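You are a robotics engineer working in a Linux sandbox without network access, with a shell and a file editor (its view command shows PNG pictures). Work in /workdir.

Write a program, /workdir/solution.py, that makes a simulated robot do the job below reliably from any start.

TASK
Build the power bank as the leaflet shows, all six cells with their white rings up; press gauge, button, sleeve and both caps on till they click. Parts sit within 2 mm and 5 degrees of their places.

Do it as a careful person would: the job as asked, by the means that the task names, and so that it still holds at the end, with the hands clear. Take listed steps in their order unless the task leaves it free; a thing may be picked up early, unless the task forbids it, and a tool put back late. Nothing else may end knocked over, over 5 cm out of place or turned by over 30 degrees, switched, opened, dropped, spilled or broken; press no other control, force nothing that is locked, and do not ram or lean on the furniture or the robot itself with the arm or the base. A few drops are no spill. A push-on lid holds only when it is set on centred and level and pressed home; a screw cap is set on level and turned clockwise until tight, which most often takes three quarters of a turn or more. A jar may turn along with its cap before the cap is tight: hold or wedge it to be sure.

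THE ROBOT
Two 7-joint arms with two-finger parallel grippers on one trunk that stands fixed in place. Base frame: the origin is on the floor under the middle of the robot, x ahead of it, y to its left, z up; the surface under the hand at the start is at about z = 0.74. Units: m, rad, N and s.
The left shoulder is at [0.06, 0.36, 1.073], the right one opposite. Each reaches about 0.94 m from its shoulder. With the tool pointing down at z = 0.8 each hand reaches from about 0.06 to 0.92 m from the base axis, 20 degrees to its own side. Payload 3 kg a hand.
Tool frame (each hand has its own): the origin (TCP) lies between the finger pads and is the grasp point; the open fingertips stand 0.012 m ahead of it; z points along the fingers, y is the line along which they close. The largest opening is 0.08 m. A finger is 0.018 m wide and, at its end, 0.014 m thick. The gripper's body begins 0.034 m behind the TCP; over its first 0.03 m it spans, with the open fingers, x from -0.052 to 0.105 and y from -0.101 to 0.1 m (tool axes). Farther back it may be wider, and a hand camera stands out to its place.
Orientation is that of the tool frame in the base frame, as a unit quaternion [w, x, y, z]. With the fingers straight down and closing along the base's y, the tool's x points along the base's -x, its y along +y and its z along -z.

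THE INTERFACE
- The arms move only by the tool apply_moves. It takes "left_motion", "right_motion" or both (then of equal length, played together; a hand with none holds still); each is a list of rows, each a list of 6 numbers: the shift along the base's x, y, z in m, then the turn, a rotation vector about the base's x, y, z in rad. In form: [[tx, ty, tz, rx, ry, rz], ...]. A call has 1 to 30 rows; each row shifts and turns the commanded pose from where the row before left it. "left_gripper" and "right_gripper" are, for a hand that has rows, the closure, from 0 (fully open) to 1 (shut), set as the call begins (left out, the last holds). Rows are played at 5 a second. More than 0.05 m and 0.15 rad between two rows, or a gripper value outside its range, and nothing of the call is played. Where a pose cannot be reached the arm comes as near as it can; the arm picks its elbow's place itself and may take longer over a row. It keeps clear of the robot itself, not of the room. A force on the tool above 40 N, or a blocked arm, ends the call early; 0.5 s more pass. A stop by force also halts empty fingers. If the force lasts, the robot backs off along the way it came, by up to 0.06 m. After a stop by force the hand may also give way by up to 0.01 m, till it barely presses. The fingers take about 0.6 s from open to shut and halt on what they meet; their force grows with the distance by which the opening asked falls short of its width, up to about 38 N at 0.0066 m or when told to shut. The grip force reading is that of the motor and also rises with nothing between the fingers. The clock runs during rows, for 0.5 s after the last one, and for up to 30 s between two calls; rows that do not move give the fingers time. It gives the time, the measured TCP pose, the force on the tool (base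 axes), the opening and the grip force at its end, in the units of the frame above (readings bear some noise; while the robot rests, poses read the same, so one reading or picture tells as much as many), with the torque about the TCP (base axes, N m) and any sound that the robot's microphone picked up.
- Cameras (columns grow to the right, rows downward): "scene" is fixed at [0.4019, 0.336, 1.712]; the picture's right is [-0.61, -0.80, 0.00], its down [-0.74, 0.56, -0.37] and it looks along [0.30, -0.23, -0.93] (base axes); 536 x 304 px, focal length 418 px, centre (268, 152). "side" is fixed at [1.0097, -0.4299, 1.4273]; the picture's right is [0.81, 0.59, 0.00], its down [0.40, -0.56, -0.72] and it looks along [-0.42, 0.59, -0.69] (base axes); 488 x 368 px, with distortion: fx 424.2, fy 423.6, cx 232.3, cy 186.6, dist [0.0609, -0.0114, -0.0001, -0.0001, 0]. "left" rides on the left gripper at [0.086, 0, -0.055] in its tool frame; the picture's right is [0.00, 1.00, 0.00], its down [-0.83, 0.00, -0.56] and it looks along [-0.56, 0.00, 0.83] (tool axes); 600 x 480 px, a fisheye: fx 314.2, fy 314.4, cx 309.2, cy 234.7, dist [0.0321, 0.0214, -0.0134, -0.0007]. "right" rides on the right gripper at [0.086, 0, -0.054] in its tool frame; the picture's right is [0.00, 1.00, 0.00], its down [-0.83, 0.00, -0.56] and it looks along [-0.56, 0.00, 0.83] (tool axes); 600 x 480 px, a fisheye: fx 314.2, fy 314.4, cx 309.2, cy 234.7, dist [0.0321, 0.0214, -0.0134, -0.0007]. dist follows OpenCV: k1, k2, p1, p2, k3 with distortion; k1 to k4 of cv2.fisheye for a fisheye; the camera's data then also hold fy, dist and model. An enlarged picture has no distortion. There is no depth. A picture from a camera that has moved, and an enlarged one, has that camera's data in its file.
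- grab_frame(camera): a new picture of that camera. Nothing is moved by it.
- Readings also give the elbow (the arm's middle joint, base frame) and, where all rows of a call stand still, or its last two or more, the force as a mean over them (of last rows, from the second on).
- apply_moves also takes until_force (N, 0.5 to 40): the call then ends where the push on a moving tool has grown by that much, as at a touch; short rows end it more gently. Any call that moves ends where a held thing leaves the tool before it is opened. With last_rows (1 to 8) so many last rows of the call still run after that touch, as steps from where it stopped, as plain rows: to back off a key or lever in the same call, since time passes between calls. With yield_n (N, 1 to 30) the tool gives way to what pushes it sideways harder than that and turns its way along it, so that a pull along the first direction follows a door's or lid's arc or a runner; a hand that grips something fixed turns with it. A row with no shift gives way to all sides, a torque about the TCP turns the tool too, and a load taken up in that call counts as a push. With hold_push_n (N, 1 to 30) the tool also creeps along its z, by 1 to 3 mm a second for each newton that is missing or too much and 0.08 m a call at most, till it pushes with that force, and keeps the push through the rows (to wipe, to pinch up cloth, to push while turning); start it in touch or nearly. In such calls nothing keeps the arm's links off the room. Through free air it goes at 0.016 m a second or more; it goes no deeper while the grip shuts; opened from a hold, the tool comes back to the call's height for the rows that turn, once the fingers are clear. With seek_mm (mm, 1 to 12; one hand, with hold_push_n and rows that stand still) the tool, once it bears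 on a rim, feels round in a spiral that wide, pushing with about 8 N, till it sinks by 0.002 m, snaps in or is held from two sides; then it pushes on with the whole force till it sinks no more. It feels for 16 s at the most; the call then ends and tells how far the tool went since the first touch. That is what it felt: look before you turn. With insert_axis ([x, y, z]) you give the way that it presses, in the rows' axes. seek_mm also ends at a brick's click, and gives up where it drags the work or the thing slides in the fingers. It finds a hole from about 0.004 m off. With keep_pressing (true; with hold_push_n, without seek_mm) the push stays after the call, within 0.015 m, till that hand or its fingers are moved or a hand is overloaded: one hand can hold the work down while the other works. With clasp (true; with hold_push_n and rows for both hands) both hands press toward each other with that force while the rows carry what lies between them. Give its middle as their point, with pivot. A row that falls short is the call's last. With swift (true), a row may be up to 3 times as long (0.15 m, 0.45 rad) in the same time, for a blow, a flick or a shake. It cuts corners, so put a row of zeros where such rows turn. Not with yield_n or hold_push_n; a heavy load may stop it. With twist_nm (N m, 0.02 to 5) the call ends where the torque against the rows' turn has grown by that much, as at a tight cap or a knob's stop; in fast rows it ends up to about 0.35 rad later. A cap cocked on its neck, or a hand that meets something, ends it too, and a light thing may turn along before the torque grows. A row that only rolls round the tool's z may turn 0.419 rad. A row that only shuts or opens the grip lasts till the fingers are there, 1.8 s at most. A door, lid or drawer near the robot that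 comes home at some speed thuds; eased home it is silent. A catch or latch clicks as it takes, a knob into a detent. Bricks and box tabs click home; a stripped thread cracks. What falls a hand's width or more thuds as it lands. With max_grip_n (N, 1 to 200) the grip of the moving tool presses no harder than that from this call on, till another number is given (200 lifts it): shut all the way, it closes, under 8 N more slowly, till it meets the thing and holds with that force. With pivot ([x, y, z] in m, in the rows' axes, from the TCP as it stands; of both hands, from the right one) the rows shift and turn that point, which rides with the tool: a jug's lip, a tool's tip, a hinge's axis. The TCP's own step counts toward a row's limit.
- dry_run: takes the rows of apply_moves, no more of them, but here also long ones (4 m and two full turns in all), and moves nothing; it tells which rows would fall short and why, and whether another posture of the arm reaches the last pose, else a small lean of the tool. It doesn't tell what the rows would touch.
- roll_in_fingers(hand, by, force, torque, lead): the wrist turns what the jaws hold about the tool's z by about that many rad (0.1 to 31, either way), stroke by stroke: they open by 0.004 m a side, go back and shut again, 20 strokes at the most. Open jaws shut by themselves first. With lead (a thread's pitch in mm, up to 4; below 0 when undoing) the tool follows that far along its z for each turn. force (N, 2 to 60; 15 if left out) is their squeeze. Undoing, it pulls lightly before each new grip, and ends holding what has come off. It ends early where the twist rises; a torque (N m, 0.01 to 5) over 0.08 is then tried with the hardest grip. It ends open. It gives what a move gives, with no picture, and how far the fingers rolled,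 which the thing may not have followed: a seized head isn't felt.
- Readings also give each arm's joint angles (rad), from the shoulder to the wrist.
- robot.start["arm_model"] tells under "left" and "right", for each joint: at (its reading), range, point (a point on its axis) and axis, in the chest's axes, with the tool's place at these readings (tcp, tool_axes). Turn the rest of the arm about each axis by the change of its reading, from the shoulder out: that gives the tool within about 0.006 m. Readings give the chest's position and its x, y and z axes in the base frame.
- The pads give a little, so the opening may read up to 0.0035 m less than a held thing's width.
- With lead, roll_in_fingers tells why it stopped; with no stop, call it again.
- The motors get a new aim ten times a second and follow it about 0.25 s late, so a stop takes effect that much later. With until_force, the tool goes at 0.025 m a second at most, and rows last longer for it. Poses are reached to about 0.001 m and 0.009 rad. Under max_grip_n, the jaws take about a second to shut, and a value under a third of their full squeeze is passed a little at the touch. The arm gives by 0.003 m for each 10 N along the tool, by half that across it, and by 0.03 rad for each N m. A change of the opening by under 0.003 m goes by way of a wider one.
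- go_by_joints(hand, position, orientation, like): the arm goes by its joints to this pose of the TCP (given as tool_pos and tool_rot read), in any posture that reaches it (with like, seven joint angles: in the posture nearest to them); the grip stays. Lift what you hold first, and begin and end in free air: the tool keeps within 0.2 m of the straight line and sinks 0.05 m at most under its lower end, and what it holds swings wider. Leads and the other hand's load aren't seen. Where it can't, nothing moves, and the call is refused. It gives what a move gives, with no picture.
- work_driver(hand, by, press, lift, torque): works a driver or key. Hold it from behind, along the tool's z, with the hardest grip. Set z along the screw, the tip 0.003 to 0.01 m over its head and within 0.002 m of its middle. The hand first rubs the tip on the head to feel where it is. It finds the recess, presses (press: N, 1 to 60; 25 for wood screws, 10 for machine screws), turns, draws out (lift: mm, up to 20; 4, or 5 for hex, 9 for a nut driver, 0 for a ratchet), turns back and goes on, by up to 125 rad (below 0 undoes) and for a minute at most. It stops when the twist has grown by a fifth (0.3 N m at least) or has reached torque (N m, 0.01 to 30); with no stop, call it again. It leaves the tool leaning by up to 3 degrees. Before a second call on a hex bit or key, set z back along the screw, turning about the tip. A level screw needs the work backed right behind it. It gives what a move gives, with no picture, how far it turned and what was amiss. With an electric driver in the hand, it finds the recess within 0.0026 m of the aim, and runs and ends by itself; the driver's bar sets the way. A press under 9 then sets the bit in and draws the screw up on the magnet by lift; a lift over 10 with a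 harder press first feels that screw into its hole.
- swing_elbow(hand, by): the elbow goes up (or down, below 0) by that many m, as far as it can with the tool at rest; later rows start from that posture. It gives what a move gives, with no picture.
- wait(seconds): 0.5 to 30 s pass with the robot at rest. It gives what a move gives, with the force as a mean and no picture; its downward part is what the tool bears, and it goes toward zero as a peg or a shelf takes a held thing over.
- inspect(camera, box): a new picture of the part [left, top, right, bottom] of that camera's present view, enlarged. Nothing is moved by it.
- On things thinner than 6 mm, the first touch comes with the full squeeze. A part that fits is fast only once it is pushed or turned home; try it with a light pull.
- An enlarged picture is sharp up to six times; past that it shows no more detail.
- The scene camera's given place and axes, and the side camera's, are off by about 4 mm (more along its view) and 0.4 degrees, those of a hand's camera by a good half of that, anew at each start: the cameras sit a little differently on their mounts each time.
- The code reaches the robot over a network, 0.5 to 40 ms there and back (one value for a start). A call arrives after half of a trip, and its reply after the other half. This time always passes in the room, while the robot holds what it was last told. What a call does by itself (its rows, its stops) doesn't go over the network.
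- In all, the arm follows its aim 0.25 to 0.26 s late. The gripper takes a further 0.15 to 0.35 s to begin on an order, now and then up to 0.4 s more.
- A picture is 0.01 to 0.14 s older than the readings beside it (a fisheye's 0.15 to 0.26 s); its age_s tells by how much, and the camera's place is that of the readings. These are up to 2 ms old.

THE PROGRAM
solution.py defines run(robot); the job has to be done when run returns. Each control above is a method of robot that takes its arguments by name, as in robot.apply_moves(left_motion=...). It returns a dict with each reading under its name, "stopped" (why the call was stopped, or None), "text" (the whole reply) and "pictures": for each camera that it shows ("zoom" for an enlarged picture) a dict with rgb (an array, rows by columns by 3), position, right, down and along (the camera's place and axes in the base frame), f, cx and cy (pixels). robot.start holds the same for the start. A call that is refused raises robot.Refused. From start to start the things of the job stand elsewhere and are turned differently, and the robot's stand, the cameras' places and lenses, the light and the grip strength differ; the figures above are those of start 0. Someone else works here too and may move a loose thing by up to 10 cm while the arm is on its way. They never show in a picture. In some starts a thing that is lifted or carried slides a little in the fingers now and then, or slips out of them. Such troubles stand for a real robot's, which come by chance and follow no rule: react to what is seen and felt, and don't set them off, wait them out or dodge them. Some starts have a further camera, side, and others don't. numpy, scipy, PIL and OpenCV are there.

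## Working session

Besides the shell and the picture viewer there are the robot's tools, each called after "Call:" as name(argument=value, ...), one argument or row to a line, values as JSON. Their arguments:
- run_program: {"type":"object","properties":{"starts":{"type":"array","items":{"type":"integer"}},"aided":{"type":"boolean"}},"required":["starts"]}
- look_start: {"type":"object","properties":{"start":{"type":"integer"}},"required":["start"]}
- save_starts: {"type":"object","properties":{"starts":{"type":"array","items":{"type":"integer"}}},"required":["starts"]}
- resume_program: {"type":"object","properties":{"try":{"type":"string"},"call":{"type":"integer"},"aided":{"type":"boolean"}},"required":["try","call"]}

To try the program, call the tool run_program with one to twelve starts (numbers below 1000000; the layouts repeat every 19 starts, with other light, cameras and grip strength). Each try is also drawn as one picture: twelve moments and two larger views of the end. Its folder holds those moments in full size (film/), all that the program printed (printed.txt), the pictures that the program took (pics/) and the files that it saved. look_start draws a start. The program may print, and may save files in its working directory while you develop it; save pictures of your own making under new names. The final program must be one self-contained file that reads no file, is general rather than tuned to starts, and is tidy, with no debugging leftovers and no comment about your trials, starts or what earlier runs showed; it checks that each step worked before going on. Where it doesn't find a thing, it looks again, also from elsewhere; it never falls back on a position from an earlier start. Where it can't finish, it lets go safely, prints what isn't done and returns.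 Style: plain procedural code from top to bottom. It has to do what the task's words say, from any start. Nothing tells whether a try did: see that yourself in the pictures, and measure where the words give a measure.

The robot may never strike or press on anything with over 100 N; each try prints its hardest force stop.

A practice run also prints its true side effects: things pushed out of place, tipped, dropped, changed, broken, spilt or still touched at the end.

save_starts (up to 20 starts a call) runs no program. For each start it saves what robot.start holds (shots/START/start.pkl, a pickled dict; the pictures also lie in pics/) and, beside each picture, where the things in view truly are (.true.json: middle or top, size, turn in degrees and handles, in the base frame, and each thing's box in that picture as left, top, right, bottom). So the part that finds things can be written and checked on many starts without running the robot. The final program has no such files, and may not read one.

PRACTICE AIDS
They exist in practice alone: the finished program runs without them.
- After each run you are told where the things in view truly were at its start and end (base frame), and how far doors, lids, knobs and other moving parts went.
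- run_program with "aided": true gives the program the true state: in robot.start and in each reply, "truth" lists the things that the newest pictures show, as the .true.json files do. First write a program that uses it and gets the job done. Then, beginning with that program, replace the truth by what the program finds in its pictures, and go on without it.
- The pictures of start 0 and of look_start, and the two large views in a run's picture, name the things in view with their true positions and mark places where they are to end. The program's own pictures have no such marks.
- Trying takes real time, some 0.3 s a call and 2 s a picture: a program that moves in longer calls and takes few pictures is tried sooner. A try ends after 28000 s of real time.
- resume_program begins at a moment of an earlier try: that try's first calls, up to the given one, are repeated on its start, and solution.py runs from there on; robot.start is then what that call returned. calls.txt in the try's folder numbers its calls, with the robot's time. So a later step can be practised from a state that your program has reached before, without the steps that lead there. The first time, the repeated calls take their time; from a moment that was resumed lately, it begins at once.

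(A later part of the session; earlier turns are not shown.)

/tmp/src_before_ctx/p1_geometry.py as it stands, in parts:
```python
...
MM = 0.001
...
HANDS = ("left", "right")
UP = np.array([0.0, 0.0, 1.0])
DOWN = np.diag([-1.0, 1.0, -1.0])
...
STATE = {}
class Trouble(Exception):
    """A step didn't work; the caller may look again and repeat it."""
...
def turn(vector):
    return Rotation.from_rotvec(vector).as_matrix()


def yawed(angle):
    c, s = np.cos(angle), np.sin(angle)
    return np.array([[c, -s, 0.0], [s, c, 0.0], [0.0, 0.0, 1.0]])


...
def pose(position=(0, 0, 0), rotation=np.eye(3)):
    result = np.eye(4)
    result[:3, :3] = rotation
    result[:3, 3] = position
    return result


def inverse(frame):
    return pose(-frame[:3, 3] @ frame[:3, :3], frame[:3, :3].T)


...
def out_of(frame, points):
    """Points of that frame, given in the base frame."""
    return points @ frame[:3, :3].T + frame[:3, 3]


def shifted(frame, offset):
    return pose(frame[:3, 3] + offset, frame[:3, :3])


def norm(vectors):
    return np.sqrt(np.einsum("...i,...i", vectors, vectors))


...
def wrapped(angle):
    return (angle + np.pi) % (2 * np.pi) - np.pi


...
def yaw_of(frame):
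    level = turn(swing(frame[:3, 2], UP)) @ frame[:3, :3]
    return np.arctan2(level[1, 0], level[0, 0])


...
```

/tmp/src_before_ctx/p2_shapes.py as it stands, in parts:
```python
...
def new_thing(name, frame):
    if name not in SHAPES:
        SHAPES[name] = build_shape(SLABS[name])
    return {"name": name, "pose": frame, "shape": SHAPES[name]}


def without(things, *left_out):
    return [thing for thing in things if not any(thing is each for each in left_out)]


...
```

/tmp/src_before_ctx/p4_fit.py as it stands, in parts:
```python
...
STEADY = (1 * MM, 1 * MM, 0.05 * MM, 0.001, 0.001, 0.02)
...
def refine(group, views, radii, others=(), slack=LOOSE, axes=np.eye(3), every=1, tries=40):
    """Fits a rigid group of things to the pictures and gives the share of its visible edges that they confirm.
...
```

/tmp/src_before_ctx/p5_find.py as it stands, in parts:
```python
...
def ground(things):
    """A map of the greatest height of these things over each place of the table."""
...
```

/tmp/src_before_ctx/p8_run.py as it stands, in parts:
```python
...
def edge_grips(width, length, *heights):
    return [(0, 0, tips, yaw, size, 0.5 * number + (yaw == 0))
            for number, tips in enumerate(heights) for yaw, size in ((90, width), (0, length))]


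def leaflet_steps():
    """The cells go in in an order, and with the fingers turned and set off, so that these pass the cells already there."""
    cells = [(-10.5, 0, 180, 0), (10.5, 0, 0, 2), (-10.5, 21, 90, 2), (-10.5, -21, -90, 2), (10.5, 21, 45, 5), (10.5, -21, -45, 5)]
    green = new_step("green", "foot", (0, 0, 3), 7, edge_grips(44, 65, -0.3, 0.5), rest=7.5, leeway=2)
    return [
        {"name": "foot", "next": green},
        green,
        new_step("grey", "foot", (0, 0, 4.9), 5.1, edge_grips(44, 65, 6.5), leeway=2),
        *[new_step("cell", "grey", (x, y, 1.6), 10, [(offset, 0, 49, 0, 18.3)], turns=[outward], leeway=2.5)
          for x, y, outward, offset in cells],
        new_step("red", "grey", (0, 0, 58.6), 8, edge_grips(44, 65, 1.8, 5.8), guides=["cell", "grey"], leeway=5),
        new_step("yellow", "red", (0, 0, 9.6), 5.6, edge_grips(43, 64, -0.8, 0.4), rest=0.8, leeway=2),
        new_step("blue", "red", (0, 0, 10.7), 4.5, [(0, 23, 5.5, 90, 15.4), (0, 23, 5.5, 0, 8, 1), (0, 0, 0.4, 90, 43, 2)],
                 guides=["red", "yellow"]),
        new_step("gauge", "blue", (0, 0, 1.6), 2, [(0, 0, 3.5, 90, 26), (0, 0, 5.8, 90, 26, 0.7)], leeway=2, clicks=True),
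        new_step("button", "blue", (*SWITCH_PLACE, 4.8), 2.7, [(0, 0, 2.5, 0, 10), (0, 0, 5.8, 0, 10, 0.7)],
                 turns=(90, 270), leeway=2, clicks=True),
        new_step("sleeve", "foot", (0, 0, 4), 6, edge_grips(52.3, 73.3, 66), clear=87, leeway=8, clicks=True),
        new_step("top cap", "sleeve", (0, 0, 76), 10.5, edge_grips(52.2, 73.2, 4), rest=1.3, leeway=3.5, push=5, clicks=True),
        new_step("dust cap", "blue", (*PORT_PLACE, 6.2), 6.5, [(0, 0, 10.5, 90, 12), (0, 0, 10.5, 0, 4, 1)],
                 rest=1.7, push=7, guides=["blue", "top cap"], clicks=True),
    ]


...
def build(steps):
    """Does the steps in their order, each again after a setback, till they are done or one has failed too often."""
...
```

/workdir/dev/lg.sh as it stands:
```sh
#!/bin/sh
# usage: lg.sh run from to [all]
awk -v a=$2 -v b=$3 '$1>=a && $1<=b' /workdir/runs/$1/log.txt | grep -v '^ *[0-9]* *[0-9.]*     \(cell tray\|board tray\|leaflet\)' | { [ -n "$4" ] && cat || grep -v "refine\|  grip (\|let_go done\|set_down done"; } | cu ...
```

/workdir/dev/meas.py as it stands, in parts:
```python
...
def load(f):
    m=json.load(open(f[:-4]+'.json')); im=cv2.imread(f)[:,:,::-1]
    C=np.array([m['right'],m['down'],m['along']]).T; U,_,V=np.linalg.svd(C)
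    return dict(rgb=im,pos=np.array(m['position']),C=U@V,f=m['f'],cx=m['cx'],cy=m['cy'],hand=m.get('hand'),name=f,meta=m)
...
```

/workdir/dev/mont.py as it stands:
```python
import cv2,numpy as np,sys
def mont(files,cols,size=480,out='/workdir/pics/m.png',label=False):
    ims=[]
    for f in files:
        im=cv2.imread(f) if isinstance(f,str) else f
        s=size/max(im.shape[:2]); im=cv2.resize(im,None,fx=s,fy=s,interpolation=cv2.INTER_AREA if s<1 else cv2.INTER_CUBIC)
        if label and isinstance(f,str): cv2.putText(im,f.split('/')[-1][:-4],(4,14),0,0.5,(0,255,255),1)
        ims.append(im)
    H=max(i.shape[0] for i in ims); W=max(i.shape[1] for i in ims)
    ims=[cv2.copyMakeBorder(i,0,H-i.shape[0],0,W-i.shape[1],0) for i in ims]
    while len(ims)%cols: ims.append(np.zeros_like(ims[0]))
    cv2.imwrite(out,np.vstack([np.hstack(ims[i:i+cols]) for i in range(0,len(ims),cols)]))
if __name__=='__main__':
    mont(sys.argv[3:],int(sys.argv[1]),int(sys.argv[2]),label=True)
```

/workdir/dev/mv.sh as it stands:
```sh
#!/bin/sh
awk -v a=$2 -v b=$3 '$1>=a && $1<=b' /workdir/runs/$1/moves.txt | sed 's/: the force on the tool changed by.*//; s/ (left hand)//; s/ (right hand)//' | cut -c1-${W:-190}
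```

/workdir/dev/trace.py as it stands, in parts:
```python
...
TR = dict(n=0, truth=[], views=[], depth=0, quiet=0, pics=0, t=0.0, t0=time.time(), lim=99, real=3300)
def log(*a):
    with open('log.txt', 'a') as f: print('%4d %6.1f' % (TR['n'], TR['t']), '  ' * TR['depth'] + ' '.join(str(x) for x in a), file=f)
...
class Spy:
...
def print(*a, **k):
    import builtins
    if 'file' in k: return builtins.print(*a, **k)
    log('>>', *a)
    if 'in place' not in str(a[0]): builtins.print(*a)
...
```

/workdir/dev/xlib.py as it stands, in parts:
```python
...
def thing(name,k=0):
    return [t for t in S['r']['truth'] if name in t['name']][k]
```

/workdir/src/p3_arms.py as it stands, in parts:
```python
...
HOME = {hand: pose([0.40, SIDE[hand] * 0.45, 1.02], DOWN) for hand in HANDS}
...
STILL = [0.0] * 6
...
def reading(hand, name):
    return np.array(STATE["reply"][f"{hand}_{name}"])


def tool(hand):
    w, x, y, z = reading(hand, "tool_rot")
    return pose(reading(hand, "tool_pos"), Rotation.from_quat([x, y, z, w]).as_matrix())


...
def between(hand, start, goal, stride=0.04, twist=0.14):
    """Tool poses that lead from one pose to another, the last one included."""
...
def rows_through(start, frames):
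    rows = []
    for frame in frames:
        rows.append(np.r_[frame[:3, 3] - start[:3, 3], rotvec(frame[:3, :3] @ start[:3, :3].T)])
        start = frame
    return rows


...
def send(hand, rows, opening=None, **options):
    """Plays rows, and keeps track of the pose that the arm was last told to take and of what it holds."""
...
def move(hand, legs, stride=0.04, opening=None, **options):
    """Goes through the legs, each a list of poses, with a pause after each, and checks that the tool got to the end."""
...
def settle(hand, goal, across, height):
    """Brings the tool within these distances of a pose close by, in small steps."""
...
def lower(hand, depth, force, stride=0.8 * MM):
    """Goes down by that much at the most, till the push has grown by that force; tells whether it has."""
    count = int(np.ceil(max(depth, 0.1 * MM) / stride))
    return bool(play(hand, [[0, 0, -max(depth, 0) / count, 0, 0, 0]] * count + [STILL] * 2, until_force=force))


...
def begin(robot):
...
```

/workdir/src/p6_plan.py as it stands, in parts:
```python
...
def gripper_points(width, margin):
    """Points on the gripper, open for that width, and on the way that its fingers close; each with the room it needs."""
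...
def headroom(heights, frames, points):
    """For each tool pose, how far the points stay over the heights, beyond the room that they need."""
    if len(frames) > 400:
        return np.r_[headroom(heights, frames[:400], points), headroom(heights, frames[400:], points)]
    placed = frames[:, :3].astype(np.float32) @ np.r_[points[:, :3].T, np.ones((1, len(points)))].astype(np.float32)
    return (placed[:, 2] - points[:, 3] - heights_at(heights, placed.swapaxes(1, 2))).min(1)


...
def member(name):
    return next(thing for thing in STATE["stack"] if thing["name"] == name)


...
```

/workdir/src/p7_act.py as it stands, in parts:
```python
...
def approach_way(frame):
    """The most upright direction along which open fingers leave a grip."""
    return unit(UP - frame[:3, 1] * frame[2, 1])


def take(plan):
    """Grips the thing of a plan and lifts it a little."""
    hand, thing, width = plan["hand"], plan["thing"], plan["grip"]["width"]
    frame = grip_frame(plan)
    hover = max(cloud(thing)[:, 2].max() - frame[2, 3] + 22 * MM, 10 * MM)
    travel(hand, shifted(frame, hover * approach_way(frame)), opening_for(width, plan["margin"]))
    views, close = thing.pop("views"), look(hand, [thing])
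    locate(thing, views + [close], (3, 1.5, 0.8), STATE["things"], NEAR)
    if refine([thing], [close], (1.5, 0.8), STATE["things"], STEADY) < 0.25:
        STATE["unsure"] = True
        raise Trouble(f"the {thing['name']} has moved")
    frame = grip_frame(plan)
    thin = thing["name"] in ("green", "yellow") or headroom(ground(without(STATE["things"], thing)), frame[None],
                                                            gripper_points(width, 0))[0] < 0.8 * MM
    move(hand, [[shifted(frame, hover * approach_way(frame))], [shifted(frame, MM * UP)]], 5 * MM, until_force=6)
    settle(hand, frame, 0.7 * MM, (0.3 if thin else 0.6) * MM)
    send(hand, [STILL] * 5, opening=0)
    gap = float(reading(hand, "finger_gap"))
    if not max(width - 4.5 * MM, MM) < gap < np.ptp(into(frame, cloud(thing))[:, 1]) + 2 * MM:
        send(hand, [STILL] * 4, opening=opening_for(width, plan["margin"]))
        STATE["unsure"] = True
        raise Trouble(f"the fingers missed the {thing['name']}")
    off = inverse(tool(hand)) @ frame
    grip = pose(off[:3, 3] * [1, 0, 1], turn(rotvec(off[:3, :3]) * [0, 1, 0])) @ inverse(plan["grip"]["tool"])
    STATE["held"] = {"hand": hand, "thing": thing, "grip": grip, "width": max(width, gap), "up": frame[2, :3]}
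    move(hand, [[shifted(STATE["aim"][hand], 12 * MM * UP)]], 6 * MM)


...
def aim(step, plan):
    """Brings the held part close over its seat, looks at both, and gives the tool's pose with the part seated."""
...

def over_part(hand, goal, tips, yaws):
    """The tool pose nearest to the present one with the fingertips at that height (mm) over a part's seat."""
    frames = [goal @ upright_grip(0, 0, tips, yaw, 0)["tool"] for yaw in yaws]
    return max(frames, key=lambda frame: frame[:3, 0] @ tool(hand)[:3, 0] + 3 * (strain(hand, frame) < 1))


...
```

View /workdir/pics/m.png

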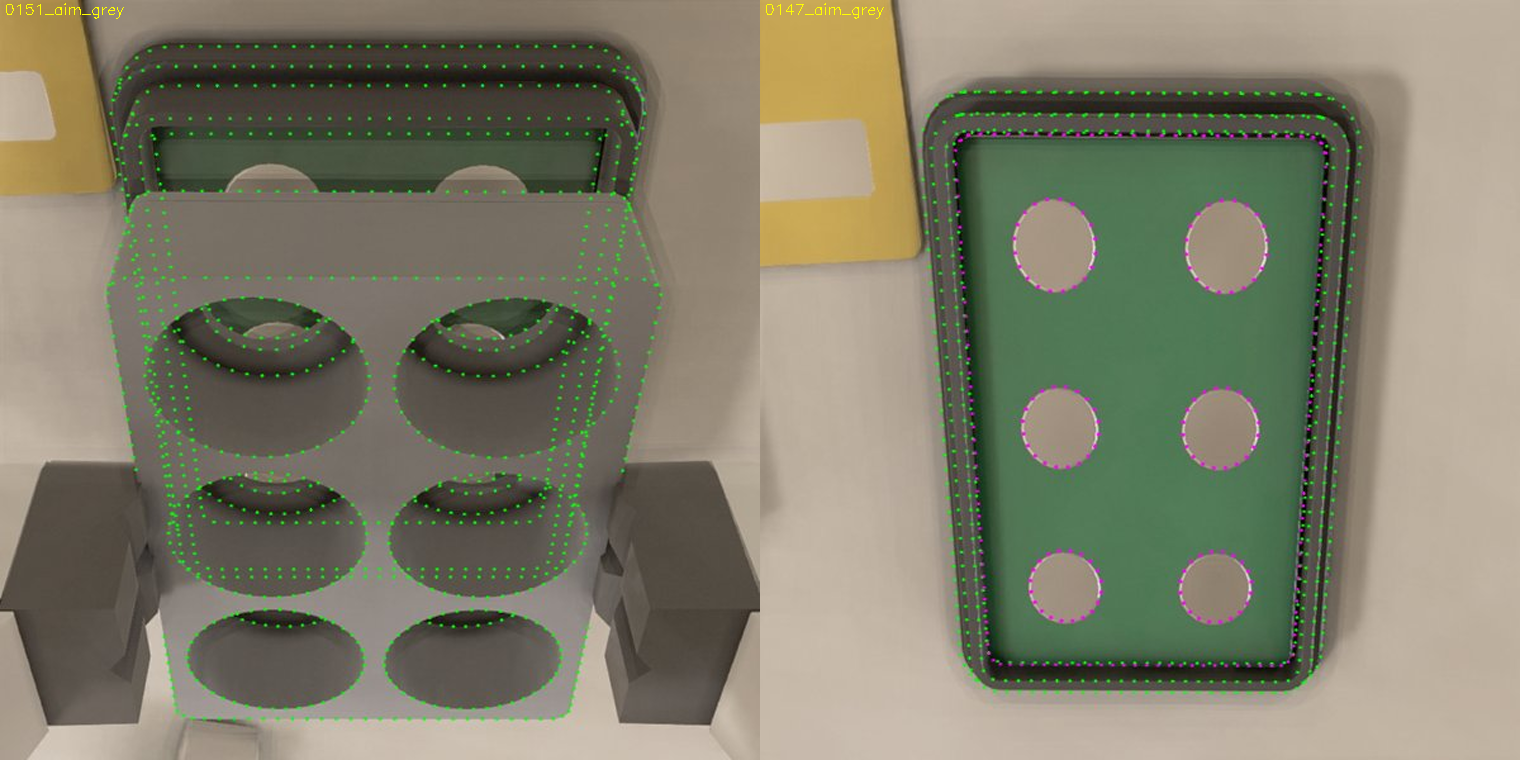

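```bash
cd /workdir && for s in 38 39 40 41 42 43 44 45 46 47 48 49; do echo -n "$s: "; grep -h "INSERT green" runs/024_start$s/log.txt | tail -1 | sed 's/.*INSERT green//' | cut -c1-90; done; python3 - <<'E'
import re,glob
# touches needed per insertion
from collections import defaultdict
D=defaultdict(list)
for s in range(38,50):
    L=open('/workdir/runs/024_start%d/log.txt'%s).read().split('\n'); M=open('/workdir/runs/024_start%d/moves.txt'%s).read().split('\n')
    low=[int(m.split()[0]) for m in M if 'lower<feel_in' in m]
    a=None
    for l in L:
        if ' AIM ' in l: a=(int(l.split()[0]),l.split('AIM ')[1].split(' (')[0])
        if 'feel_in done' in l and a:
            n=int(l.split()[0]); D[a[1]].append(sum(a[0]<x<=n for x in low)); a=None
for k,v in D.items(): print(k,v)
E
sed -n 205,251p src/p4_fit.py
```

```text
38:  (730.19 -24.46 779.54) yaw 59.75 tilt 0.15 err [22.2 35.5 27.5] yaw 1.7 T9   0.1s
39:  (726.65 -3.32 747.95) yaw -179.69 tilt 0.02 err [ 0.7 -0.3 -1.1] yaw 0.3 T0   2.1s
40:  (671.43 -99.17 747.96) yaw -0.10 tilt 0.09 err [ 0.4 -0.2 -1.1] yaw -0.1 T0 flat  3.2s
41:  (727.16 -50.20 748.03) yaw 59.84 tilt 0.02 err [ 0.2 -1.2 -1. ] yaw -0.2 T0 flat  2.1s
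42: 43:  (618.53 156.94 742.99) yaw -29.46 tilt 0.01 err [ 0.5 -1.1 -1.1] yaw 0.5 T0 flat  3.2s
44:  (691.40 -94.15 769.04) yaw 76.19 tilt 0.33 err [ -3.6 -15.2  15. ] yaw -1.8 T14   0.2s
45:  (641.33 -103.43 748.10) yaw -0.15 tilt 0.05 err [-0.7 -1.4 -1. ] yaw -0.2 T0 flat  2.0s
46:  (611.11 -104.72 748.02) yaw -179.95 tilt 0.07 err [-0.9 -0.7 -1. ] yaw 0.1 T0 flat  2.1s
47:  (787.51 168.15 743.14) yaw -134.68 tilt 0.04 err [ 1.5  0.1 -0.9] yaw 0.3 T0   2.0s
48:  (687.52 -39.98 748.07) yaw 44.81 tilt 0.08 err [ 0.5  0.  -1. ] yaw -0.2 T0 flat  2.0s
49:  (693.62 148.17 743.20) yaw -119.91 tilt 0.03 err [ 0.6  1.2 -0.9] yaw 0.1 T0   3.5s
grey [22, 20, 1, 4, 4, 1, 7, 1, 8, 3]
cell [1, 1, 1, 1, 1, 1, 1, 1, 1, 2, 1, 1, 1, 1, 1, 1, 1, 1, 1, 1, 1, 1, 1, 5, 1, 1, 1, 1, 1, 2, 1, 1, 1, 1, 1, 1, 1, 1, 1, 1, 1, 1, 1, 1, 1, 1, 1, 1, 1]
red [1, 1, 2, 1, 1, 1, 1]
yellow [1, 1, 1, 1, 1, 1]
blue [1, 1, 1, 22, 5, 1, 1]
gauge [1, 1, 1, 1, 1, 1]
button [1, 1, 1, 1, 1]
sleeve [1, 2, 1, 1, 1]
top cap [4, 2, 1, 1, 1]
dust cap [22]
        changes = np.linalg.solve(certainty + prior, (pull.take(bins) @ rates + prior @ expected)[..., None])[..., 0]
    found = support.take(bins)
    strain = np.sum((changes - expected) @ prior * (changes - expected), 1) / 2
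    best = np.argmax(found @ share - strain)
    return changes[best], float(np.minimum(found[best], 1) @ share / share.sum())


def refine(group, views, radii, others=(), slack=LOOSE, axes=np.eye(3), every=1, tries=40):
    """Fits a rigid group of things to the pictures and gives the share of its visible edges that they confirm.

    Each radius (mm) is one round of search. The slack tells how far the pose may be off, along and about the axes.
    """
    prior = np.kron(np.eye(2), axes.T) / np.array(slack)[:, None]
    moved, score, group[0]["marks"] = np.zeros(6), 0.0, 0.0
    for number, radius in enumerate(radii):
        if number % 2 == 0:
            sights = [(thing, edge_marks(thing, view, group + without(others, *group), every), view)
                      for thing in group for view in views]
            sights = [(thing, marks, edge_sides(thing, marks, view), view)
                      for thing, marks, view in sights if len(marks) * every >= 12]
        if not sights:
            return 0.0
        centre = middle(group[0])
        peaks = [np.vstack(each) for each in zip(*[edge_peaks(*sight, radius * MM / 6, centre) for sight in sights])]
        change, score = best_change(*peaks, prior.T @ prior, -moved, tries)
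        rotation = turn(change[3:])
        for thing in group:
            thing["pose"] = pose(centre + change[:3] - rotation @ centre, rotation) @ thing["pose"]
        group[0]["marks"] = peaks[2].sum()
        moved += change
    return score


def fit_mount(hand, views):
    """Corrects the camera's mount by where it sees the open fingers."""
    fingers = {"name": "fingers", "pose": np.eye(4), "shape": {"middle": np.zeros(3)}}
    views = [dict(view, tool=np.eye(4), gap=0.08) for view in views]
    score = refine([fingers], views, (7, 5, 3, 1.5, 0.7, 0.4), slack=[2.5 * MM] * 3 + [0.003] * 3, tries=150)
    STATE["mount"][hand] = inverse(fingers["pose"]) @ STATE["mount"][hand]
    return score


def calibrate(hand):
    return fit_mount(hand, [shoot(hand, out_of(tool(hand), grid([-12, 12], [34 * side, 58 * side], [-9, 14]) * MM))
                            for side in (-1, 1)])
```

```bash
cd /workdir && cat dev/lib.py | head -60; sed -n 113,204p src/p4_fit.py
```

```text
import os; os.environ["OPENBLAS_NUM_THREADS"]="1"
import glob,pickle,json,sys,time
for _f in sorted(glob.glob('/workdir/src/p*.py')): exec(compile(open(_f).read(),_f,'exec'))
exec(open('/workdir/dev/hooks.py').read())
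sys.path.insert(0,'/workdir/dev'); from mont import mont
def load_survey(path):
    d=pickle.load(open(path,'rb'))
    STATE.update(shift={h:np.zeros(3) for h in HANDS},mount={h:d['mount'][h].copy() for h in HANDS},given_mount=d['mount'])
    return d
def load_view(f):
    m=json.load(open(f[:-4]+'.json')); T=pose(m['tp'],np.array(m['tR'])); C=camera_frame(m); h=m['hand']
    if 'mount' not in STATE: STATE.update(shift={h:np.zeros(3) for h in HANDS},mount={},given_mount={})
    if h not in STATE['mount']: STATE['mount'][h]=STATE['given_mount'][h]=inverse(T)@C
    return dict(rgb=np.ascontiguousarray(cv2.imread(f)[:,:,::-1]),f=m['f'],centre=np.array([m['cx'],m['cy']]),hand=h,gap=m['gap'],tool=C@inverse(STATE['given_mount'][h]))
def load_pkl(f):
    d=pickle.load(open(f,'rb')); STATE.update(mount=d["mount"],given_mount=d["given"],white={h:np.array([.1,.02,-.12]) for h in HANDS})
    return d['view'],[new_thing(n,P) for n,P in d['poses']]
def show(ims,cols,size):
    for i,im in enumerate(ims): cv2.imwrite('/tmp/i%d.png'%i,im)
    os.system('python3 /workdir/dev/mont.py %d %d '%(cols,size)+' '.join('/tmp/i%d.png'%i for i in range(len(ims))))
def survey_of(s):
    f=(glob.glob('/workdir/runs/018_start%d/survey.pkl'%(s+19))+glob.glob('/workdir/runs/016_start%d/survey.pkl'%s))[0]
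    d=pickle.load(open(f,'rb')); STATE.update(mount={h:d['mount'][h].copy() for h in HANDS},given_mount=d.get("given",d["mount"]),white={},mistakes=[])
    return [v for v in d['V'] if not v.get('cal')],d['truth']
def load_state(run,n):
    S,no=pickle.load(open('/workdir/runs/%s/state%d.pkl'%(run,n),'rb')); STATE.clear(); STATE.update(S)
    for t in STATE['things']+STATE['stack']: t['shape']=new_thing(t['name'],None)['shape']
    return no
def finger_marks(view):
    ends = np.array(FINGER_EDGES) * MM + [0, view["gap"] / 2, 0]
    ends = np.vstack([ends, ends * [1, -1, 1]])
    marks = np.array([(start + part * (end - start), unit(end - start))
                      for start, end in ends for part in np.linspace(0.1, 0.9, 20)])
    return marks[framed(view, pixels_of(view, marks[:, 0]))]


def edge_marks_from(thing, eye):
    """The thing's edge points as seen from there, with their directions and the ways into the air, in its own frame."""
    posts = thing["shape"]["posts"]
    to_eye = into(thing["pose"], eye)[:2] - posts[:, :2]
    graze = np.arccos(np.minimum(posts[:, 3] / norm(to_eye), 1))
    angles = np.arctan2(to_eye[:, 1], to_eye[:, 0]) + posts[:, 6] * graze
    ways = np.c_[np.cos(angles), np.sin(angles), np.zeros(len(posts))]
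    upright = np.stack([posts[:, :3] + posts[:, 3:4] * ways, np.tile(UP, (len(posts), 1)), ways], 1)
    return np.vstack([thing["shape"]["rims"], upright[(ways[:, :2] * posts[:, 4:6] >= 0).all(1) & (graze > 0.3)]])


def edge_marks(thing, view, others=(), every=1):
    """The visible edge points of a thing and their directions, in its own frame."""
    if thing["name"] == "fingers":
        return finger_marks(view)
    marks = edge_marks_from(thing, camera_of(view)[:3, 3])[::every]
    lifted = out_of(thing["pose"], marks[:, 0] + 2.5 * thing["shape"]["pitch"] * marks[:, 2])
    return marks[in_sight(view, lifted, [thing] + without(others, thing)), :2]


def edge_lines(frame, marks, view):
    """For edge marks: their places in the camera's frame, their pixels and the normals of their edges there."""
    relative = inverse(camera_of(view)) @ frame
    local, along = out_of(relative, marks[:, 0]), marks[:, 1] @ relative[:3, :3].T
    flat = local[:, :2] / local[:, 2:]
    runs = unit(along[:, :2] - flat * along[:, 2:])
    return local, view["centre"] + view["f"] * flat, np.c_[-runs[:, 1], runs[:, 0]]


def edge_sides(thing, marks, view):
    """The colours that should show on the two sides of each marked edge; 0 where the thing itself doesn't show."""
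    if thing["name"] == "fingers":
        return np.zeros((2, len(marks)), int)
    local, _, normals = edge_lines(thing["pose"], marks, view)
    step = np.c_[normals, np.zeros(len(marks))] * np.maximum(0.4 * MM, 1.5 * local[:, 2:] / view["f"])
    camera = camera_of(view)
    return np.array([first_met(thing, camera[:3, 3], out_of(camera, local + side * step), 3) for side in (-1, 1)])


def side_match(codes, sides):
    """How well the colours on both sides of each place of a profile fit those that should show there."""
    match = 1.0
    for way, own, beyond in ((-1, *sides), (1, *sides[::-1])):
        foreign = (own == 0) & (beyond >= COLOURS.index("green"))
        looks = np.where(foreign[:, None], 255 - LOOKS[beyond[:, None], codes], LOOKS[own[:, None], codes]) / 255
        near, far = [looks[:, np.clip(np.arange(2, len(EDGE_BINS) - 2) + way * bins, 0, len(EDGE_BINS) - 1)] for bins in (2, 4)]
        match = match * (0.3 + 0.7 * np.maximum(near, 0.8 * far))
    return match


def edge_peaks(thing, marks, sides, view, step, centre):
    """Looks across each marked edge in steps of that length for the picture's edges.

    Gives their strengths, their places in steps, and how many steps each mark moves with a shift
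    of the thing and with a turn about that centre.
    """
    local, pixels, normals = edge_lines(thing["pose"], marks, view)
    stride = np.maximum(step * view["f"] / local[:, 2], 0.6)
    level = int(np.clip(np.log2(np.median(stride) / 0.8), 0, 4))
    profile = sample(view, pixels[:, None] + EDGE_BINS[:, None] * (normals * stride[:, None])[:, None], level)
    slope = norm((profile[:, 2:] - profile[:, :-2]) / profile.mean(1, keepdims=True) @ EDGE_MIX)
    before, at, after = slope[:, :-2], slope[:, 1:-1], slope[:, 2:]
    contrast = norm(np.log(profile[:, 3:-1] / profile[:, 1:-3]) @ EDGE_MIX)
    strengths = ((at > before) & (at >= after)) * np.clip(np.sqrt(contrast) / 0.35 - 0.4, 0, 1.6)
    strengths *= side_match(colour_codes(view, profile), sides)
    places = EDGE_BINS[2:-2] + np.clip(0.5 * (before - after) / np.minimum(before - 2 * at + after, -1e-6), -0.5, 0.5)
    camera = camera_of(view)
    gradient = np.c_[normals, -np.sum(normals * local[:, :2], 1) / local[:, 2]] @ camera[:3, :3].T
    rates = np.c_[gradient, np.cross(out_of(camera, local) - centre, gradient)]
    return strengths, places, norm(marks[:, 1:2]), rates * (view["f"] / local[:, 2] / stride)[:, None]


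def best_change(strengths, places, trust, rates, prior, expected, tries):
    """The change of pose that lays the marks on the strongest edges, sought from several beginnings."""
    support, pull = strengths @ EDGE_KERNEL, (strengths * places) @ EDGE_KERNEL
    share, firsts = trust[:, 0] * min(1, 150 / trust.sum()), np.arange(len(rates)) * 81
    weight = share[:, None] / (support + 0.5)
    support, weight, pull = [each.astype(np.float32).ravel() for each in (support, weight * support, weight * pull)]
    spread = np.linalg.cholesky(np.linalg.inv(rates.T @ rates / len(rates) + 4 * prior))
    changes = RANDOM.normal(size=(tries, 6)) * np.linspace(0, 1.6, tries)[:, None] @ spread.T
    products = (rates[:, :, None] * rates[:, None]).reshape(-1, 36)
    for _ in range(7):
        bins = np.clip(changes @ (4 * rates.T) + 40.5, 0, 80).astype(int) + firsts
        certainty = (weight.take(bins) @ products).reshape(-1, 6, 6)
```

```bash
cd /workdir && cat > dev/m1.py <<'E'
exec(open('/workdir/dev/lib.py').read())
import re
def ld(f):
    d=pickle.load(open(f,'rb')); STATE.update(mount=d["mount"],given_mount=d["given"],white=d['white'])
    return d
for s in range(38,50):
    run='runs/024_start%d'%s
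    L=open(run+'/log.txt').read().split('\n'); M=open(run+'/moves.txt').read().split('\n')
    for i,l in enumerate(L):
        if ' AIM grey' in l:
            n=int(l.split()[0]); fs=[f for f in sorted(glob.glob(run+'/v/*aim_grey.pkl')) if n-8<=int(os.path.basename(f)[:4])<=n]
            if len(fs)<3: continue
            end=[int(x.split()[0]) for x in L[i:] if 'feel_in done' in x]
            if not end or 'TROUBLE' in L[i-1]: continue
            low=[m for m in M if m and n<int(m.split()[0])<=end[0] and 'lower<feel' in m]
            last=[m for m in M if m and int(m.split()[0])==end[0]][0]
            def P(m):
                x=re.search(r'\(([-\d. ]+)\) yaw ([-\d.]+)',m); return pose(np.array(x[1].split(),float)*MM,yawed(np.radians(float(x[2])))@DOWN)
            d1,d2=ld(fs[-2]),ld(fs[-1]); v1,v2=d1['view'],d2['view']
            th={k:new_thing(k,p) for k,p in d2['poses'] if k in('foot','green','grey')}
            grip=inverse(v2['tool'])@th['grey']['pose']
            act=P(last)@grip; R=P(last)[:3,:3]
            def rel(F): 
                e=(F[:3,3]-act[:3,3])@R*1e3; return '%5.2f %5.2f %5.2f'%(e[0],e[1],np.degrees(wrapped(2*(yaw_of(F)-yaw_of(act)))/2))
            b={k:p for k,p in d2['before'] if k in('foot','green')}
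            out=[rel(b['foot']),rel(th['foot']['pose'])]
            for names,views in ((('foot','green'),[v2]),(('green',),[v1]),(('foot',),[v1])):
                g=[new_thing(k,b[k]) for k in names]
                refine(g,views,(2,1.2,.7,.3),[th['grey']]*(views[0] is v2)+[new_thing(k,b[k]) for k in b if k not in names],STEADY,tries=80); out.append(rel(g[0]['pose']))
            print(s,'%2d'%len(low),'in' if act[2,3]<b['foot'][2,3]+8*MM else 'NO',' | '.join(out), 'hand',v2['hand'][0],'%.0f'%np.degrees(wrapped(2*(yaw_of(v2['tool']@pose(rotation=DOWN))-yaw_of(act)))/2))
E
python3 dev/m1.py
```

```text
39 22 NO  0.36 -0.58 -0.28 | -0.31 -0.22  0.02 | -0.28 -0.42  0.19 |  0.18 -0.69 -0.35 |  0.45 -0.40 -0.23 hand l 90
39 20 in -0.35 -0.51 -0.65 | -0.70 -0.55 -0.38 | -0.70 -0.61 -0.52 | -0.51 -0.48 -0.79 | -0.23 -0.17 -0.68 hand l 89
40  1 in  0.75 -0.55  0.03 |  0.72 -0.37  0.19 |  0.71 -0.64 -0.54 |  1.01 -0.21  0.17 |  0.63 -0.57  0.04 hand l -90
41  4 in -0.19  0.18  0.16 | -0.27  0.32  0.16 | -0.71  0.60  1.05 | -0.17  0.43 -0.02 | -0.20  0.13  0.14 hand l 0
43  4 in -0.23  0.40  0.30 | -0.05  0.56  0.21 | -0.83  0.86  0.38 | -0.39  0.46  0.67 | -0.12  0.34  0.19 hand l -90
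45  1 in -0.11  0.04 -0.29 | -0.18 -0.10 -0.14 | -0.16 -0.13 -0.20 | -0.63  0.22 -0.47 | -0.09  0.01 -0.27 hand l 89
46  7 in -0.93  0.35 -0.09 | -1.34 -0.01 -0.05 | -1.33 -0.01 -0.04 | -0.65  0.13 -0.06 | -0.94  0.39 -0.07 hand l 90
47  1 in -0.60 -0.68  0.20 | -0.43 -0.46 -0.16 | -0.44 -0.59 -0.06 | -0.68 -0.66  0.11 | -0.31 -0.83 -0.12 hand l 0
48  8 in  0.38 -0.57 -0.08 |  0.45 -0.18  0.05 | -0.11 -0.37  0.03 |  0.12 -0.80 -0.26 |  0.49 -0.37 -0.13 hand l 0
49  3 in -0.77 -0.69 -0.31 | -0.69 -0.27 -0.07 | -1.29 -0.39 -0.07 | -0.98 -0.79 -0.32 | -0.59 -0.70 -0.37 hand l 0
```

```bash
cd /workdir && dev/lg.sh 024_start47 462 590 all | grep -v "grip (" | cut -c1-150 | head -60; dev/mv.sh 024_start47 480 590 | grep 'lower<feel\|bear' | cut -c1-110 | head -40
```

```text
 465  653.6   refine blue [465] NEAR s=0.81 n=427 (577.57 -162.35 742.33) yaw 49.80 tilt 7.30
 465  653.6   refine blue [465] LEVEL s=0.48 n=428 (577.64 -162.54 740.00) yaw 49.62 tilt 0.00
 467  657.5   refine blue [465, 467] LOOSE s=0.53 n=858 (577.40 -162.36 743.68) yaw 49.89 tilt 7.58
 467  657.5   refine blue [465, 467] LEVEL s=0.34 n=852 (577.80 -162.62 740.00) yaw 49.63 tilt 0.00
 467  657.5   choose blue (577.38 -162.34 743.69) yaw 49.85 tilt 7.51
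 467  657.5 EXAMINE blue (577.38 -162.34 743.69) yaw 49.85 tilt 7.51 err [-0.1  0.   1. ] yaw -0.2 T7   0.9s
 467  657.5 PLAN blue : blue left seat cost -0.2 from (577.38 -162.34 743.69) yaw 49.85 tilt 7.51 to (784.94 169.02 814.34) yaw 44.50 tilt 0.33 w 15 m
 471  661.9   refine blue [465, 467, 471] NEAR s=0.44 n=1202 (577.61 -162.43 742.16) yaw 49.87 tilt 7.64
 471  661.9   refine blue [465, 467, 471] LEVEL s=0.27 n=1200 (577.67 -162.61 740.00) yaw 49.78 tilt 0.00
 471  661.9   refine blue [471] STEADY s=0.57 n=340 (577.43 -162.51 742.15) yaw 49.88 tilt 7.63
 474  668.0 TAKE blue (577.47 -162.16 753.22) yaw 49.67 tilt 7.65 err [-0.1  0.2 -0.5] yaw -0.3 T7   0.6s
 478  676.5       refine blue [478]  s=0.50 n=153 (835.37 118.80 922.69) yaw 44.94 tilt 0.78
 478  676.5       refine blue [478] SLID s=0.49 n=154 (835.47 118.72 922.62) yaw 44.87 tilt 0.88
 479  676.5     refine foot+green+grey+cell+cell+cell [479] LEVEL s=0.69 n=737 (785.14 168.53 739.98) yaw -135.40 tilt 0.31
 483  682.0       refine blue [483]  s=0.42 n=154 (783.50 168.65 825.40) yaw 44.31 tilt 0.56
 483  682.0       refine blue [483] SLID s=0.41 n=154 (783.49 168.65 825.40) yaw 44.33 tilt 0.54
 483  682.0     refine red+yellow [483] STEADY s=0.55 n=141 (785.02 169.06 803.63) yaw 44.73 tilt 0.35
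 483  682.0   AIM blue (783.50 168.65 825.40) yaw 44.31 tilt 0.56 err [ 0.5 -0.3 -1.3] yaw -0.7 T0   1.2s
 528  747.0     TROUBLE in feel_in the blue doesn't go in
 528  747.0   feel_in done 
 528  747.0   TROUBLE in insert the blue doesn't go in
 528  747.0 INSERT blue (783.99 168.14 826.72) yaw 44.75 tilt 0.72 err [ 1.  -0.8 -0.9] yaw -0.2 T1   1.9s
 528  747.0 >> Trouble with the blue: the blue doesn't go in.
 533  755.1         refine blue [533]  s=0.42 n=154 (616.70 -96.34 765.33) yaw 89.68 tilt 1.23
 533  755.1         refine blue [533] SLID s=0.42 n=155 (616.66 -96.33 765.34) yaw 89.68 tilt 1.18
 537  763.4       let_go done 
 537  763.4     set_down done 
 537  763.4   free_hand done 
 540  770.2 clear_hands done 
 540  770.2 ==== STEP 11 blue real 1786
 540  770.2 PLAN blue : blue left seat cost -0.2 from (616.59 -97.27 745.00) yaw 90.00 tilt 0.00 to (785.00 169.13 814.33) yaw 44.73 tilt 0.35 w 15 m 
 545  776.1   refine blue [545] NEAR s=0.79 n=420 (615.49 -97.69 744.44) yaw 90.44 tilt 0.19
 545  776.1   refine blue [545] LEVEL s=0.77 n=412 (615.39 -97.69 744.99) yaw 90.45 tilt 0.00
 545  776.1   choose blue (615.49 -97.69 744.42) yaw 90.44 tilt 0.21
 545  776.1 EXAMINE blue (615.49 -97.69 744.42) yaw 90.44 tilt 0.21 err [ 0.5 -0.7 -0.2] yaw 0.4 T0 flat  0.3s
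 545  776.1 PLAN blue : blue left seat cost -0.2 from (615.49 -97.69 744.42) yaw 90.44 tilt 0.21 to (785.00 169.13 814.33) yaw 44.73 tilt 0.35 w 15 m 
 549  778.8   refine blue [545, 549] NEAR s=0.57 n=736 (615.41 -97.66 744.94) yaw 90.43 tilt 0.26
 549  778.8   refine blue [545, 549] LEVEL s=0.57 n=736 (615.39 -97.65 745.00) yaw 90.42 tilt 0.00
 549  778.8   refine blue [549] STEADY s=0.56 n=324 (615.43 -97.28 744.98) yaw 90.48 tilt 0.02
 553  785.8 TAKE blue (615.13 -97.67 756.18) yaw 90.23 tilt 0.11 err [ 0.1  0.3 -0.5] yaw 0.2 T0 flat  0.4s
 556  793.1       refine blue [556]  s=0.48 n=154 (834.31 120.39 921.34) yaw 45.22 tilt 0.52
 556  793.1       refine blue [556] SLID s=0.48 n=155 (834.60 120.62 921.34) yaw 44.17 tilt 1.19
 557  793.1     refine foot+green+grey+cell+cell+cell [557] LEVEL s=0.68 n=747 (787.12 167.53 739.97) yaw -136.05 tilt 0.29
 561  798.6       refine blue [561]  s=0.41 n=157 (786.36 168.10 826.03) yaw 43.98 tilt 0.35
 561  798.6       refine blue [561] SLID s=0.41 n=157 (786.35 168.11 826.04) yaw 43.96 tilt 0.35
 561  798.6     refine red+yellow [561] STEADY s=0.51 n=144 (786.81 167.86 803.66) yaw 44.08 tilt 0.32
 561  798.6   AIM blue (786.36 168.10 826.03) yaw 43.98 tilt 0.35 err [ 0.3 -0.9 -0.6] yaw -0.0 T0 flat  1.2s
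 571  814.4   feel_in done 
 573  817.7   let_go done 
 577  821.1     refine foot+green+grey+cell+cell+cell [574, 577]  s=0.50 n=1286 (786.52 167.46 739.99) yaw -135.81 tilt 0.30
 577  821.1     refine blue [574, 577] STEADY s=0.55 n=757 (786.35 167.76 814.15) yaw 44.24 tilt 0.30
 577  821.1     refine blue [574, 577] ASKEW s=0.62 n=758 (786.39 167.72 813.88) yaw 44.24 tilt 0.09
 577  821.1   SITS_RIGHT blue (786.35 167.76 814.15) yaw 44.24 tilt 0.30 err [-0.6 -0.2 -0.5] yaw 0.2 T0 flat True 1.5s
 577  821.1 INSERT blue (786.35 167.76 814.15) yaw 44.24 tilt 0.30 err [-0.6 -0.2 -0.5] yaw 0.2 T0 flat  3.2s
 577  821.1 >> The blue is in place.
 577  821.1 ==== STEP 12 gauge real 1924
 577  821.1 PLAN gauge : gauge right stage cost 4.7 from (884.67 -115.92 739.35) yaw 48.56 tilt 3.51 to (600.75 6.75 745.00) yaw 0.00 tilt 0.00 w 12 m
 584  835.4   refine gauge [584] NEAR s=0.82 n=389 (884.27 -115.46 740.49) yaw 49.08 tilt 0.18
 584  835.4   refine gauge [584] LEVEL s=0.82 n=389 (884.69 -115.17 740.00) yaw 49.16 tilt 0.00
 584  835.4   choose gauge (884.09 -115.61 740.71) yaw 49.00 tilt 0.44
 485  685.3 l lower<feel_in<insert 12 (767.50 186.90 837.30) yaw -45.54 tilt 0.51 F [0.  0.5 0.9] gap 14.9/20 
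 487  688.2 l lower<feel_in<insert 12 (766.90 187.00 837.50) yaw -45.54 tilt 0.36 F [-0.4  0.6  0.6] gap 14.9/
 489  691.0 l lower<feel_in<insert 13 (767.10 185.80 837.40) yaw -45.54 tilt 0.51 F [-0.1  0.8  0.2] gap 14.9/
 491  693.4 l lower<feel_in<insert 12 (767.10 186.00 837.40) yaw -45.54 tilt 0.51 F [0.1 0.4 0.2] gap 14.9/19 
 493  696.2 l lower<feel_in<insert 12 (767.00 186.70 837.40) yaw -45.54 tilt 0.51 F [0.4 0.6 1.1] gap 14.9/20 
 495  699.5 l lower<feel_in<insert 13 (768.00 187.30 837.30) yaw -45.54 tilt 0.65 F [ 0.4  1.  -0.5] gap 14.9/
 497  702.2 l lower<feel_in<insert 12 (768.00 186.40 837.30) yaw -45.54 tilt 0.49 F [-0.4 -0.2  0.5] gap 14.9/
 499  705.1 l lower<feel_in<insert 12 (767.10 186.60 837.20) yaw -45.54 tilt 0.65 F [0.2 0.4 1.2] gap 14.9/20 
 501  708.0 l lower<feel_in<insert 13 (765.90 186.50 837.10) yaw -45.54 tilt 0.49 F [-0.1  0.3  0.6] gap 14.9/
 503  711.0 l lower<feel_in<insert 12 (767.10 187.80 837.20) yaw -45.54 tilt 0.11 F [-0.6 -1.2  0.5] gap 14.9/
 505  713.8 l lower<feel_in<insert 13 (766.60 186.70 837.30) yaw -45.54 tilt 0.49 F [-0.6 -1.   0.9] gap 14.9/
 507  716.6 l lower<feel_in<insert 12 (767.30 186.70 837.40) yaw -45.54 tilt 0.49 F [-0.3  0.1  1. ] gap 14.9/
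 509  719.4 l lower<feel_in<insert 12 (767.90 186.30 837.20) yaw -45.54 tilt 0.49 F [-0.7  0.3  0.7] gap 14.9/
 511  722.7 l lower<feel_in<insert 14 (766.60 187.30 836.90) yaw -45.54 tilt 0.49 F [0.6 0.3 0.8] gap 14.9/20 
 513  725.4 l lower<feel_in<insert 12 (766.80 186.50 837.30) yaw -45.54 tilt 0.49 F [0.5 1.  1. ] gap 14.9/20 
 515  728.4 l lower<feel_in<insert 14 (768.10 187.90 837.10) yaw -45.54 tilt 0.49 F [-0.1  1.1  0. ] gap 14.9/
 517  731.3 l lower<feel_in<insert 14 (766.80 185.00 837.10) yaw -45.54 tilt 0.49 F [-0.7 -0.2  0.3] gap 14.9/
 519  734.6 l lower<feel_in<insert 12 (768.00 187.00 837.20) yaw -45.54 tilt 0.73 F [-1.2  0.3  0.4] gap 14.9/
 521  737.3 l lower<feel_in<insert 12 (767.80 185.50 837.20) yaw -45.54 tilt 0.72 F [-0.2  0.   0.6] gap 14.9/
 523  740.1 l lower<feel_in<insert 13 (766.50 186.00 837.10) yaw -46.01 tilt 0.26 F [-0.3  0.4  0.6] gap 14.9/
 525  742.8 l lower<feel_in<insert 12 (767.90 187.80 837.10) yaw -45.54 tilt 0.72 F [-0.7  0.5  0.3] gap 14.9/
 527  745.6 l lower<feel_in<insert 13 (766.50 187.10 837.10) yaw -45.54 tilt 0.72 F [-0.4  0.   0.4] gap 14.9/
 563  802.2 l lower<feel_in<insert 13 (770.30 185.70 837.60) yaw -46.31 tilt 0.16 F [0.6 0.  0.2] gap 14.9/20 
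 565  804.9 l lower<feel_in<insert 12 (769.90 186.30 837.70) yaw -46.31 tilt 0.16 F [ 0.3 -0.4  0.3] gap 14.9/
 567  807.6 l lower<feel_in<insert 12 (770.30 186.10 837.80) yaw -45.80 tilt 0.72 F [-0.2 -0.4  1.2] gap 14.9/
 569  810.4 l lower<feel_in<insert 13 (769.50 185.70 837.80) yaw -46.26 tilt 0.26 F [0.2 0.5 0.1] gap 14.9/20 
 571  814.4 l lower<feel_in<insert 12 (770.10 184.80 831.80) yaw -46.16 tilt 0.26 F [0.2 0.9 1.2] gap 14.9/19 
```

```bash
cd /workdir && python3 - <<'E'
def sub(f,a,b,n=1):
    s=open(f).read(); assert s.count(a)>=1,(f,a); open(f,'w').write(s.replace(a,b) if n==0 else s.replace(a,b,n))
p7,p8='src/p7_act.py','src/p8_run.py'
sub(p7,'''def over_part(''','''def hook_in(step, hand, seated):
    """Dips a corner of the held spacer into the foot, draws the foot along by it, and lays the spacer level."""
    foot, held = member(step["base"]), STATE["held"]
    for way in np.array([(1, 1, 0), (-1, -1, 0), (1, -1, 0), (-1, 1, 0)]):
        part, start = seated @ held["grip"], STATE["aim"][hand]
        corner, outward = out_of(part, way * [*held["thing"]["shape"]["half"], 0]), part[:3, :3] @ way
        tilt = part[:3, :3] @ np.cross(UP, way / [*held["thing"]["shape"]["half"], 1]) * 2 * MM
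        frames = [pose(corner + MM * shift * outward + (step["mouth"] + MM * height) * UP, turn(share * tilt)) @ pose(-corner) @ seated
                  for shift, height, share in ((-2, 3, 1), (-2, -2.3, 1), (1.5, -2.3, 1), (2.5, -2.3, 0))]
        move(hand, [[shifted(start, 5 * MM * UP)], frames[:1]], 4 * MM)
        for frame in frames[1:]:
            if send(hand, rows_through(STATE["aim"][hand], between(hand, STATE["aim"][hand], frame, 0.7 * MM, 0.012)) + [STILL] * 2,
                    until_force=4):
                break
        lower(hand, 5 * MM, 4)
        if tool(hand)[2, 3] < seated[2, 3] + 1.5 * MM:
            shift = (tool(hand) - seated)[:3, 3] * [1, 1, 0]
            for each in STATE["stack"]:
                each["pose"] = shifted(each["pose"], shift)
            return
    move(hand, [[shifted(seated, (step["clear"] + 7 * MM) * UP)]], 5 * MM)
    raise Trouble(f"the {step['name']} doesn't go in")


def over_part(''')
sub(p8,'edge_grips(44, 65, -0.3, 0.5), rest=7.5','edge_grips(44, 65, -2.0, 0.5), rest=7.5')
sub(p8,'edge_grips(43, 64, -0.8, 0.4), rest=0.8','edge_grips(43, 64, -1.9, 0.4), rest=1.9')
sub(p7,'''    thin = thing["name"] in ("green", "yellow") or headroom(ground(without(STATE["things"], thing)), frame[None],
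                                                            gripper_points(width, 0))[0] < 0.8 * MM
    move(hand, [[shifted(frame, hover * approach_way(frame))], [shifted(frame, MM * UP)]], 5 * MM, until_force=6)
    settle(hand, frame, 0.7 * MM, (0.3 if thin else 0.6) * MM)
''','''    room = headroom(ground(without(STATE["things"], thing)), frame[None], gripper_points(width, 0))[0]
    move(hand, [[shifted(frame, hover * approach_way(frame))], [shifted(frame, 1.5 * MM * UP)]], 5 * MM, until_force=6)
    settle(hand, shifted(frame, MM * UP * (room < 0.8 * MM)), 0.7 * MM, 0.6 * MM)
    if room < 0.8 * MM:
        lower(hand, 3 * MM, 2, 0.5 * MM)
''')
E
cat > dev/x6.py <<'E'
import glob
def xlog(*a):
    with open('x.txt','a') as f: print('%4d'%TR['n'],*a,file=f)
def tr(name):
    r = STATE['robot'].inspect(camera=STATE['hand'], box=[200, 200, 400, 400]); T={t['name']:t for t in r['truth']}
    return '%s %s/%d'%(np.round(np.array(T[name]['centre'])*1e3),T[name]['yaw'],T[name]['tilt']) if name in T else '?'
def rub(hand,seated,mouth,push,centre):
    t=np.sqrt(np.arange(1,61)/60); ang=t*2*np.pi*3.5
    spots=centre+np.c_[np.cos(ang),np.sin(ang),0*t]*t[:,None]*2*MM; out=[]
    rows=np.c_[np.diff(np.vstack([centre,spots]),axis=0),np.zeros((60,2)),np.diff(0.012*np.sin(np.arange(61)*.9))]
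    for k in range(0,60,6):
        send(hand,rows[k:k+6],hold_push_n=push); d=(tool(hand)-seated)[:3,3]*1e3
        out.append('(%.1f %.1f %.1f|%.1f)'%(*d,reading(hand,'contact_force')[2]))
        if d[2]<mouth*1e3-1.2: break
    return ' '.join(out)
def run(robot):
    global insert
    os.makedirs('v', exist_ok=True); robot = Spy(robot)
    T={t['name']:t for t in robot.start['truth']}; best=[]
    for s in range(38,50):
        f=sorted(glob.glob('/workdir/runs/024_start%d/state*.pkl'%s), key=lambda f:int(f.split('state')[-1][:-4]))[0]
        S,no=pickle.load(open(f,'rb')); th={t['name']:t for t in S['things']}
        best.append((sum(norm(th[a]['pose'][:2,3]-T[b]['centre'][:2]) for a,b in (('foot','case foot'),('sleeve','case sleeve')) if b in T),s,S))
    _,s,S=min(best,key=lambda b:b[0]); begin(robot); aim0=STATE['aim']; STATE.update(S,aim=aim0)
    for t in STATE['things']: t['shape']=new_thing(t['name'],None)['shape']
    for h in HANDS: move(h,[[HOME[h]]],opening=0.08)
    steps=leaflet_steps(); rng=np.random.default_rng(s)
    build(steps[:2])
    def insert(step,plan):
        hand=plan['hand']
        for k,kind in enumerate(['hook','hook','hook','rub','seek','hook','rub']):
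            seated=aim(step,plan); a=rng.uniform(0,6.28); off=np.r_[np.cos(a),np.sin(a),0]*MM; n0=TR['n']; f0=tr('case foot')
            wrong=pose(seated[:3,3]+off,yawed(rng.choice([-1,1])*0.008)@seated[:3,:3]); note_=''
            try:
                if kind=='hook': hook_in(step,hand,wrong)
                else:
                    move(hand,[[shifted(wrong,7.5*MM*UP)]],3*MM); lower(hand,6*MM,2)
                    if kind=='rub': note_=rub(hand,seated,step['mouth'],2,off)
                    else: send(hand,[STILL]*3,hold_push_n=4,seek_mm=3); note_=STATE['reply']['text'].split('\n')[0][:200]
            except Trouble as e: note_=str(e)
            xlog(kind,'calls',TR['n']-n0,'off',off[:2]*1e3,'end',(tool(hand)-seated)[:3,3]*1e3,'F',reading(hand,'contact_force'),f0,'->',tr('case foot'),note_)
            send(hand,[[0,0,2*MM,0,0,0]]*8+[STILL]); 
        raise KeyboardInterrupt
    try: build(steps[:3])
    except KeyboardInterrupt: pass
    except Exception: xlog(traceback.format_exc())
    log('END real %.0f' % (time.time() - TR['t0']))
E
./build.sh dev/hooks.py dev/trace.py dev/opt.py dev/x6.py; cat dev/opt.py
```

```text
TR['lim']=99; KEEP=False
```

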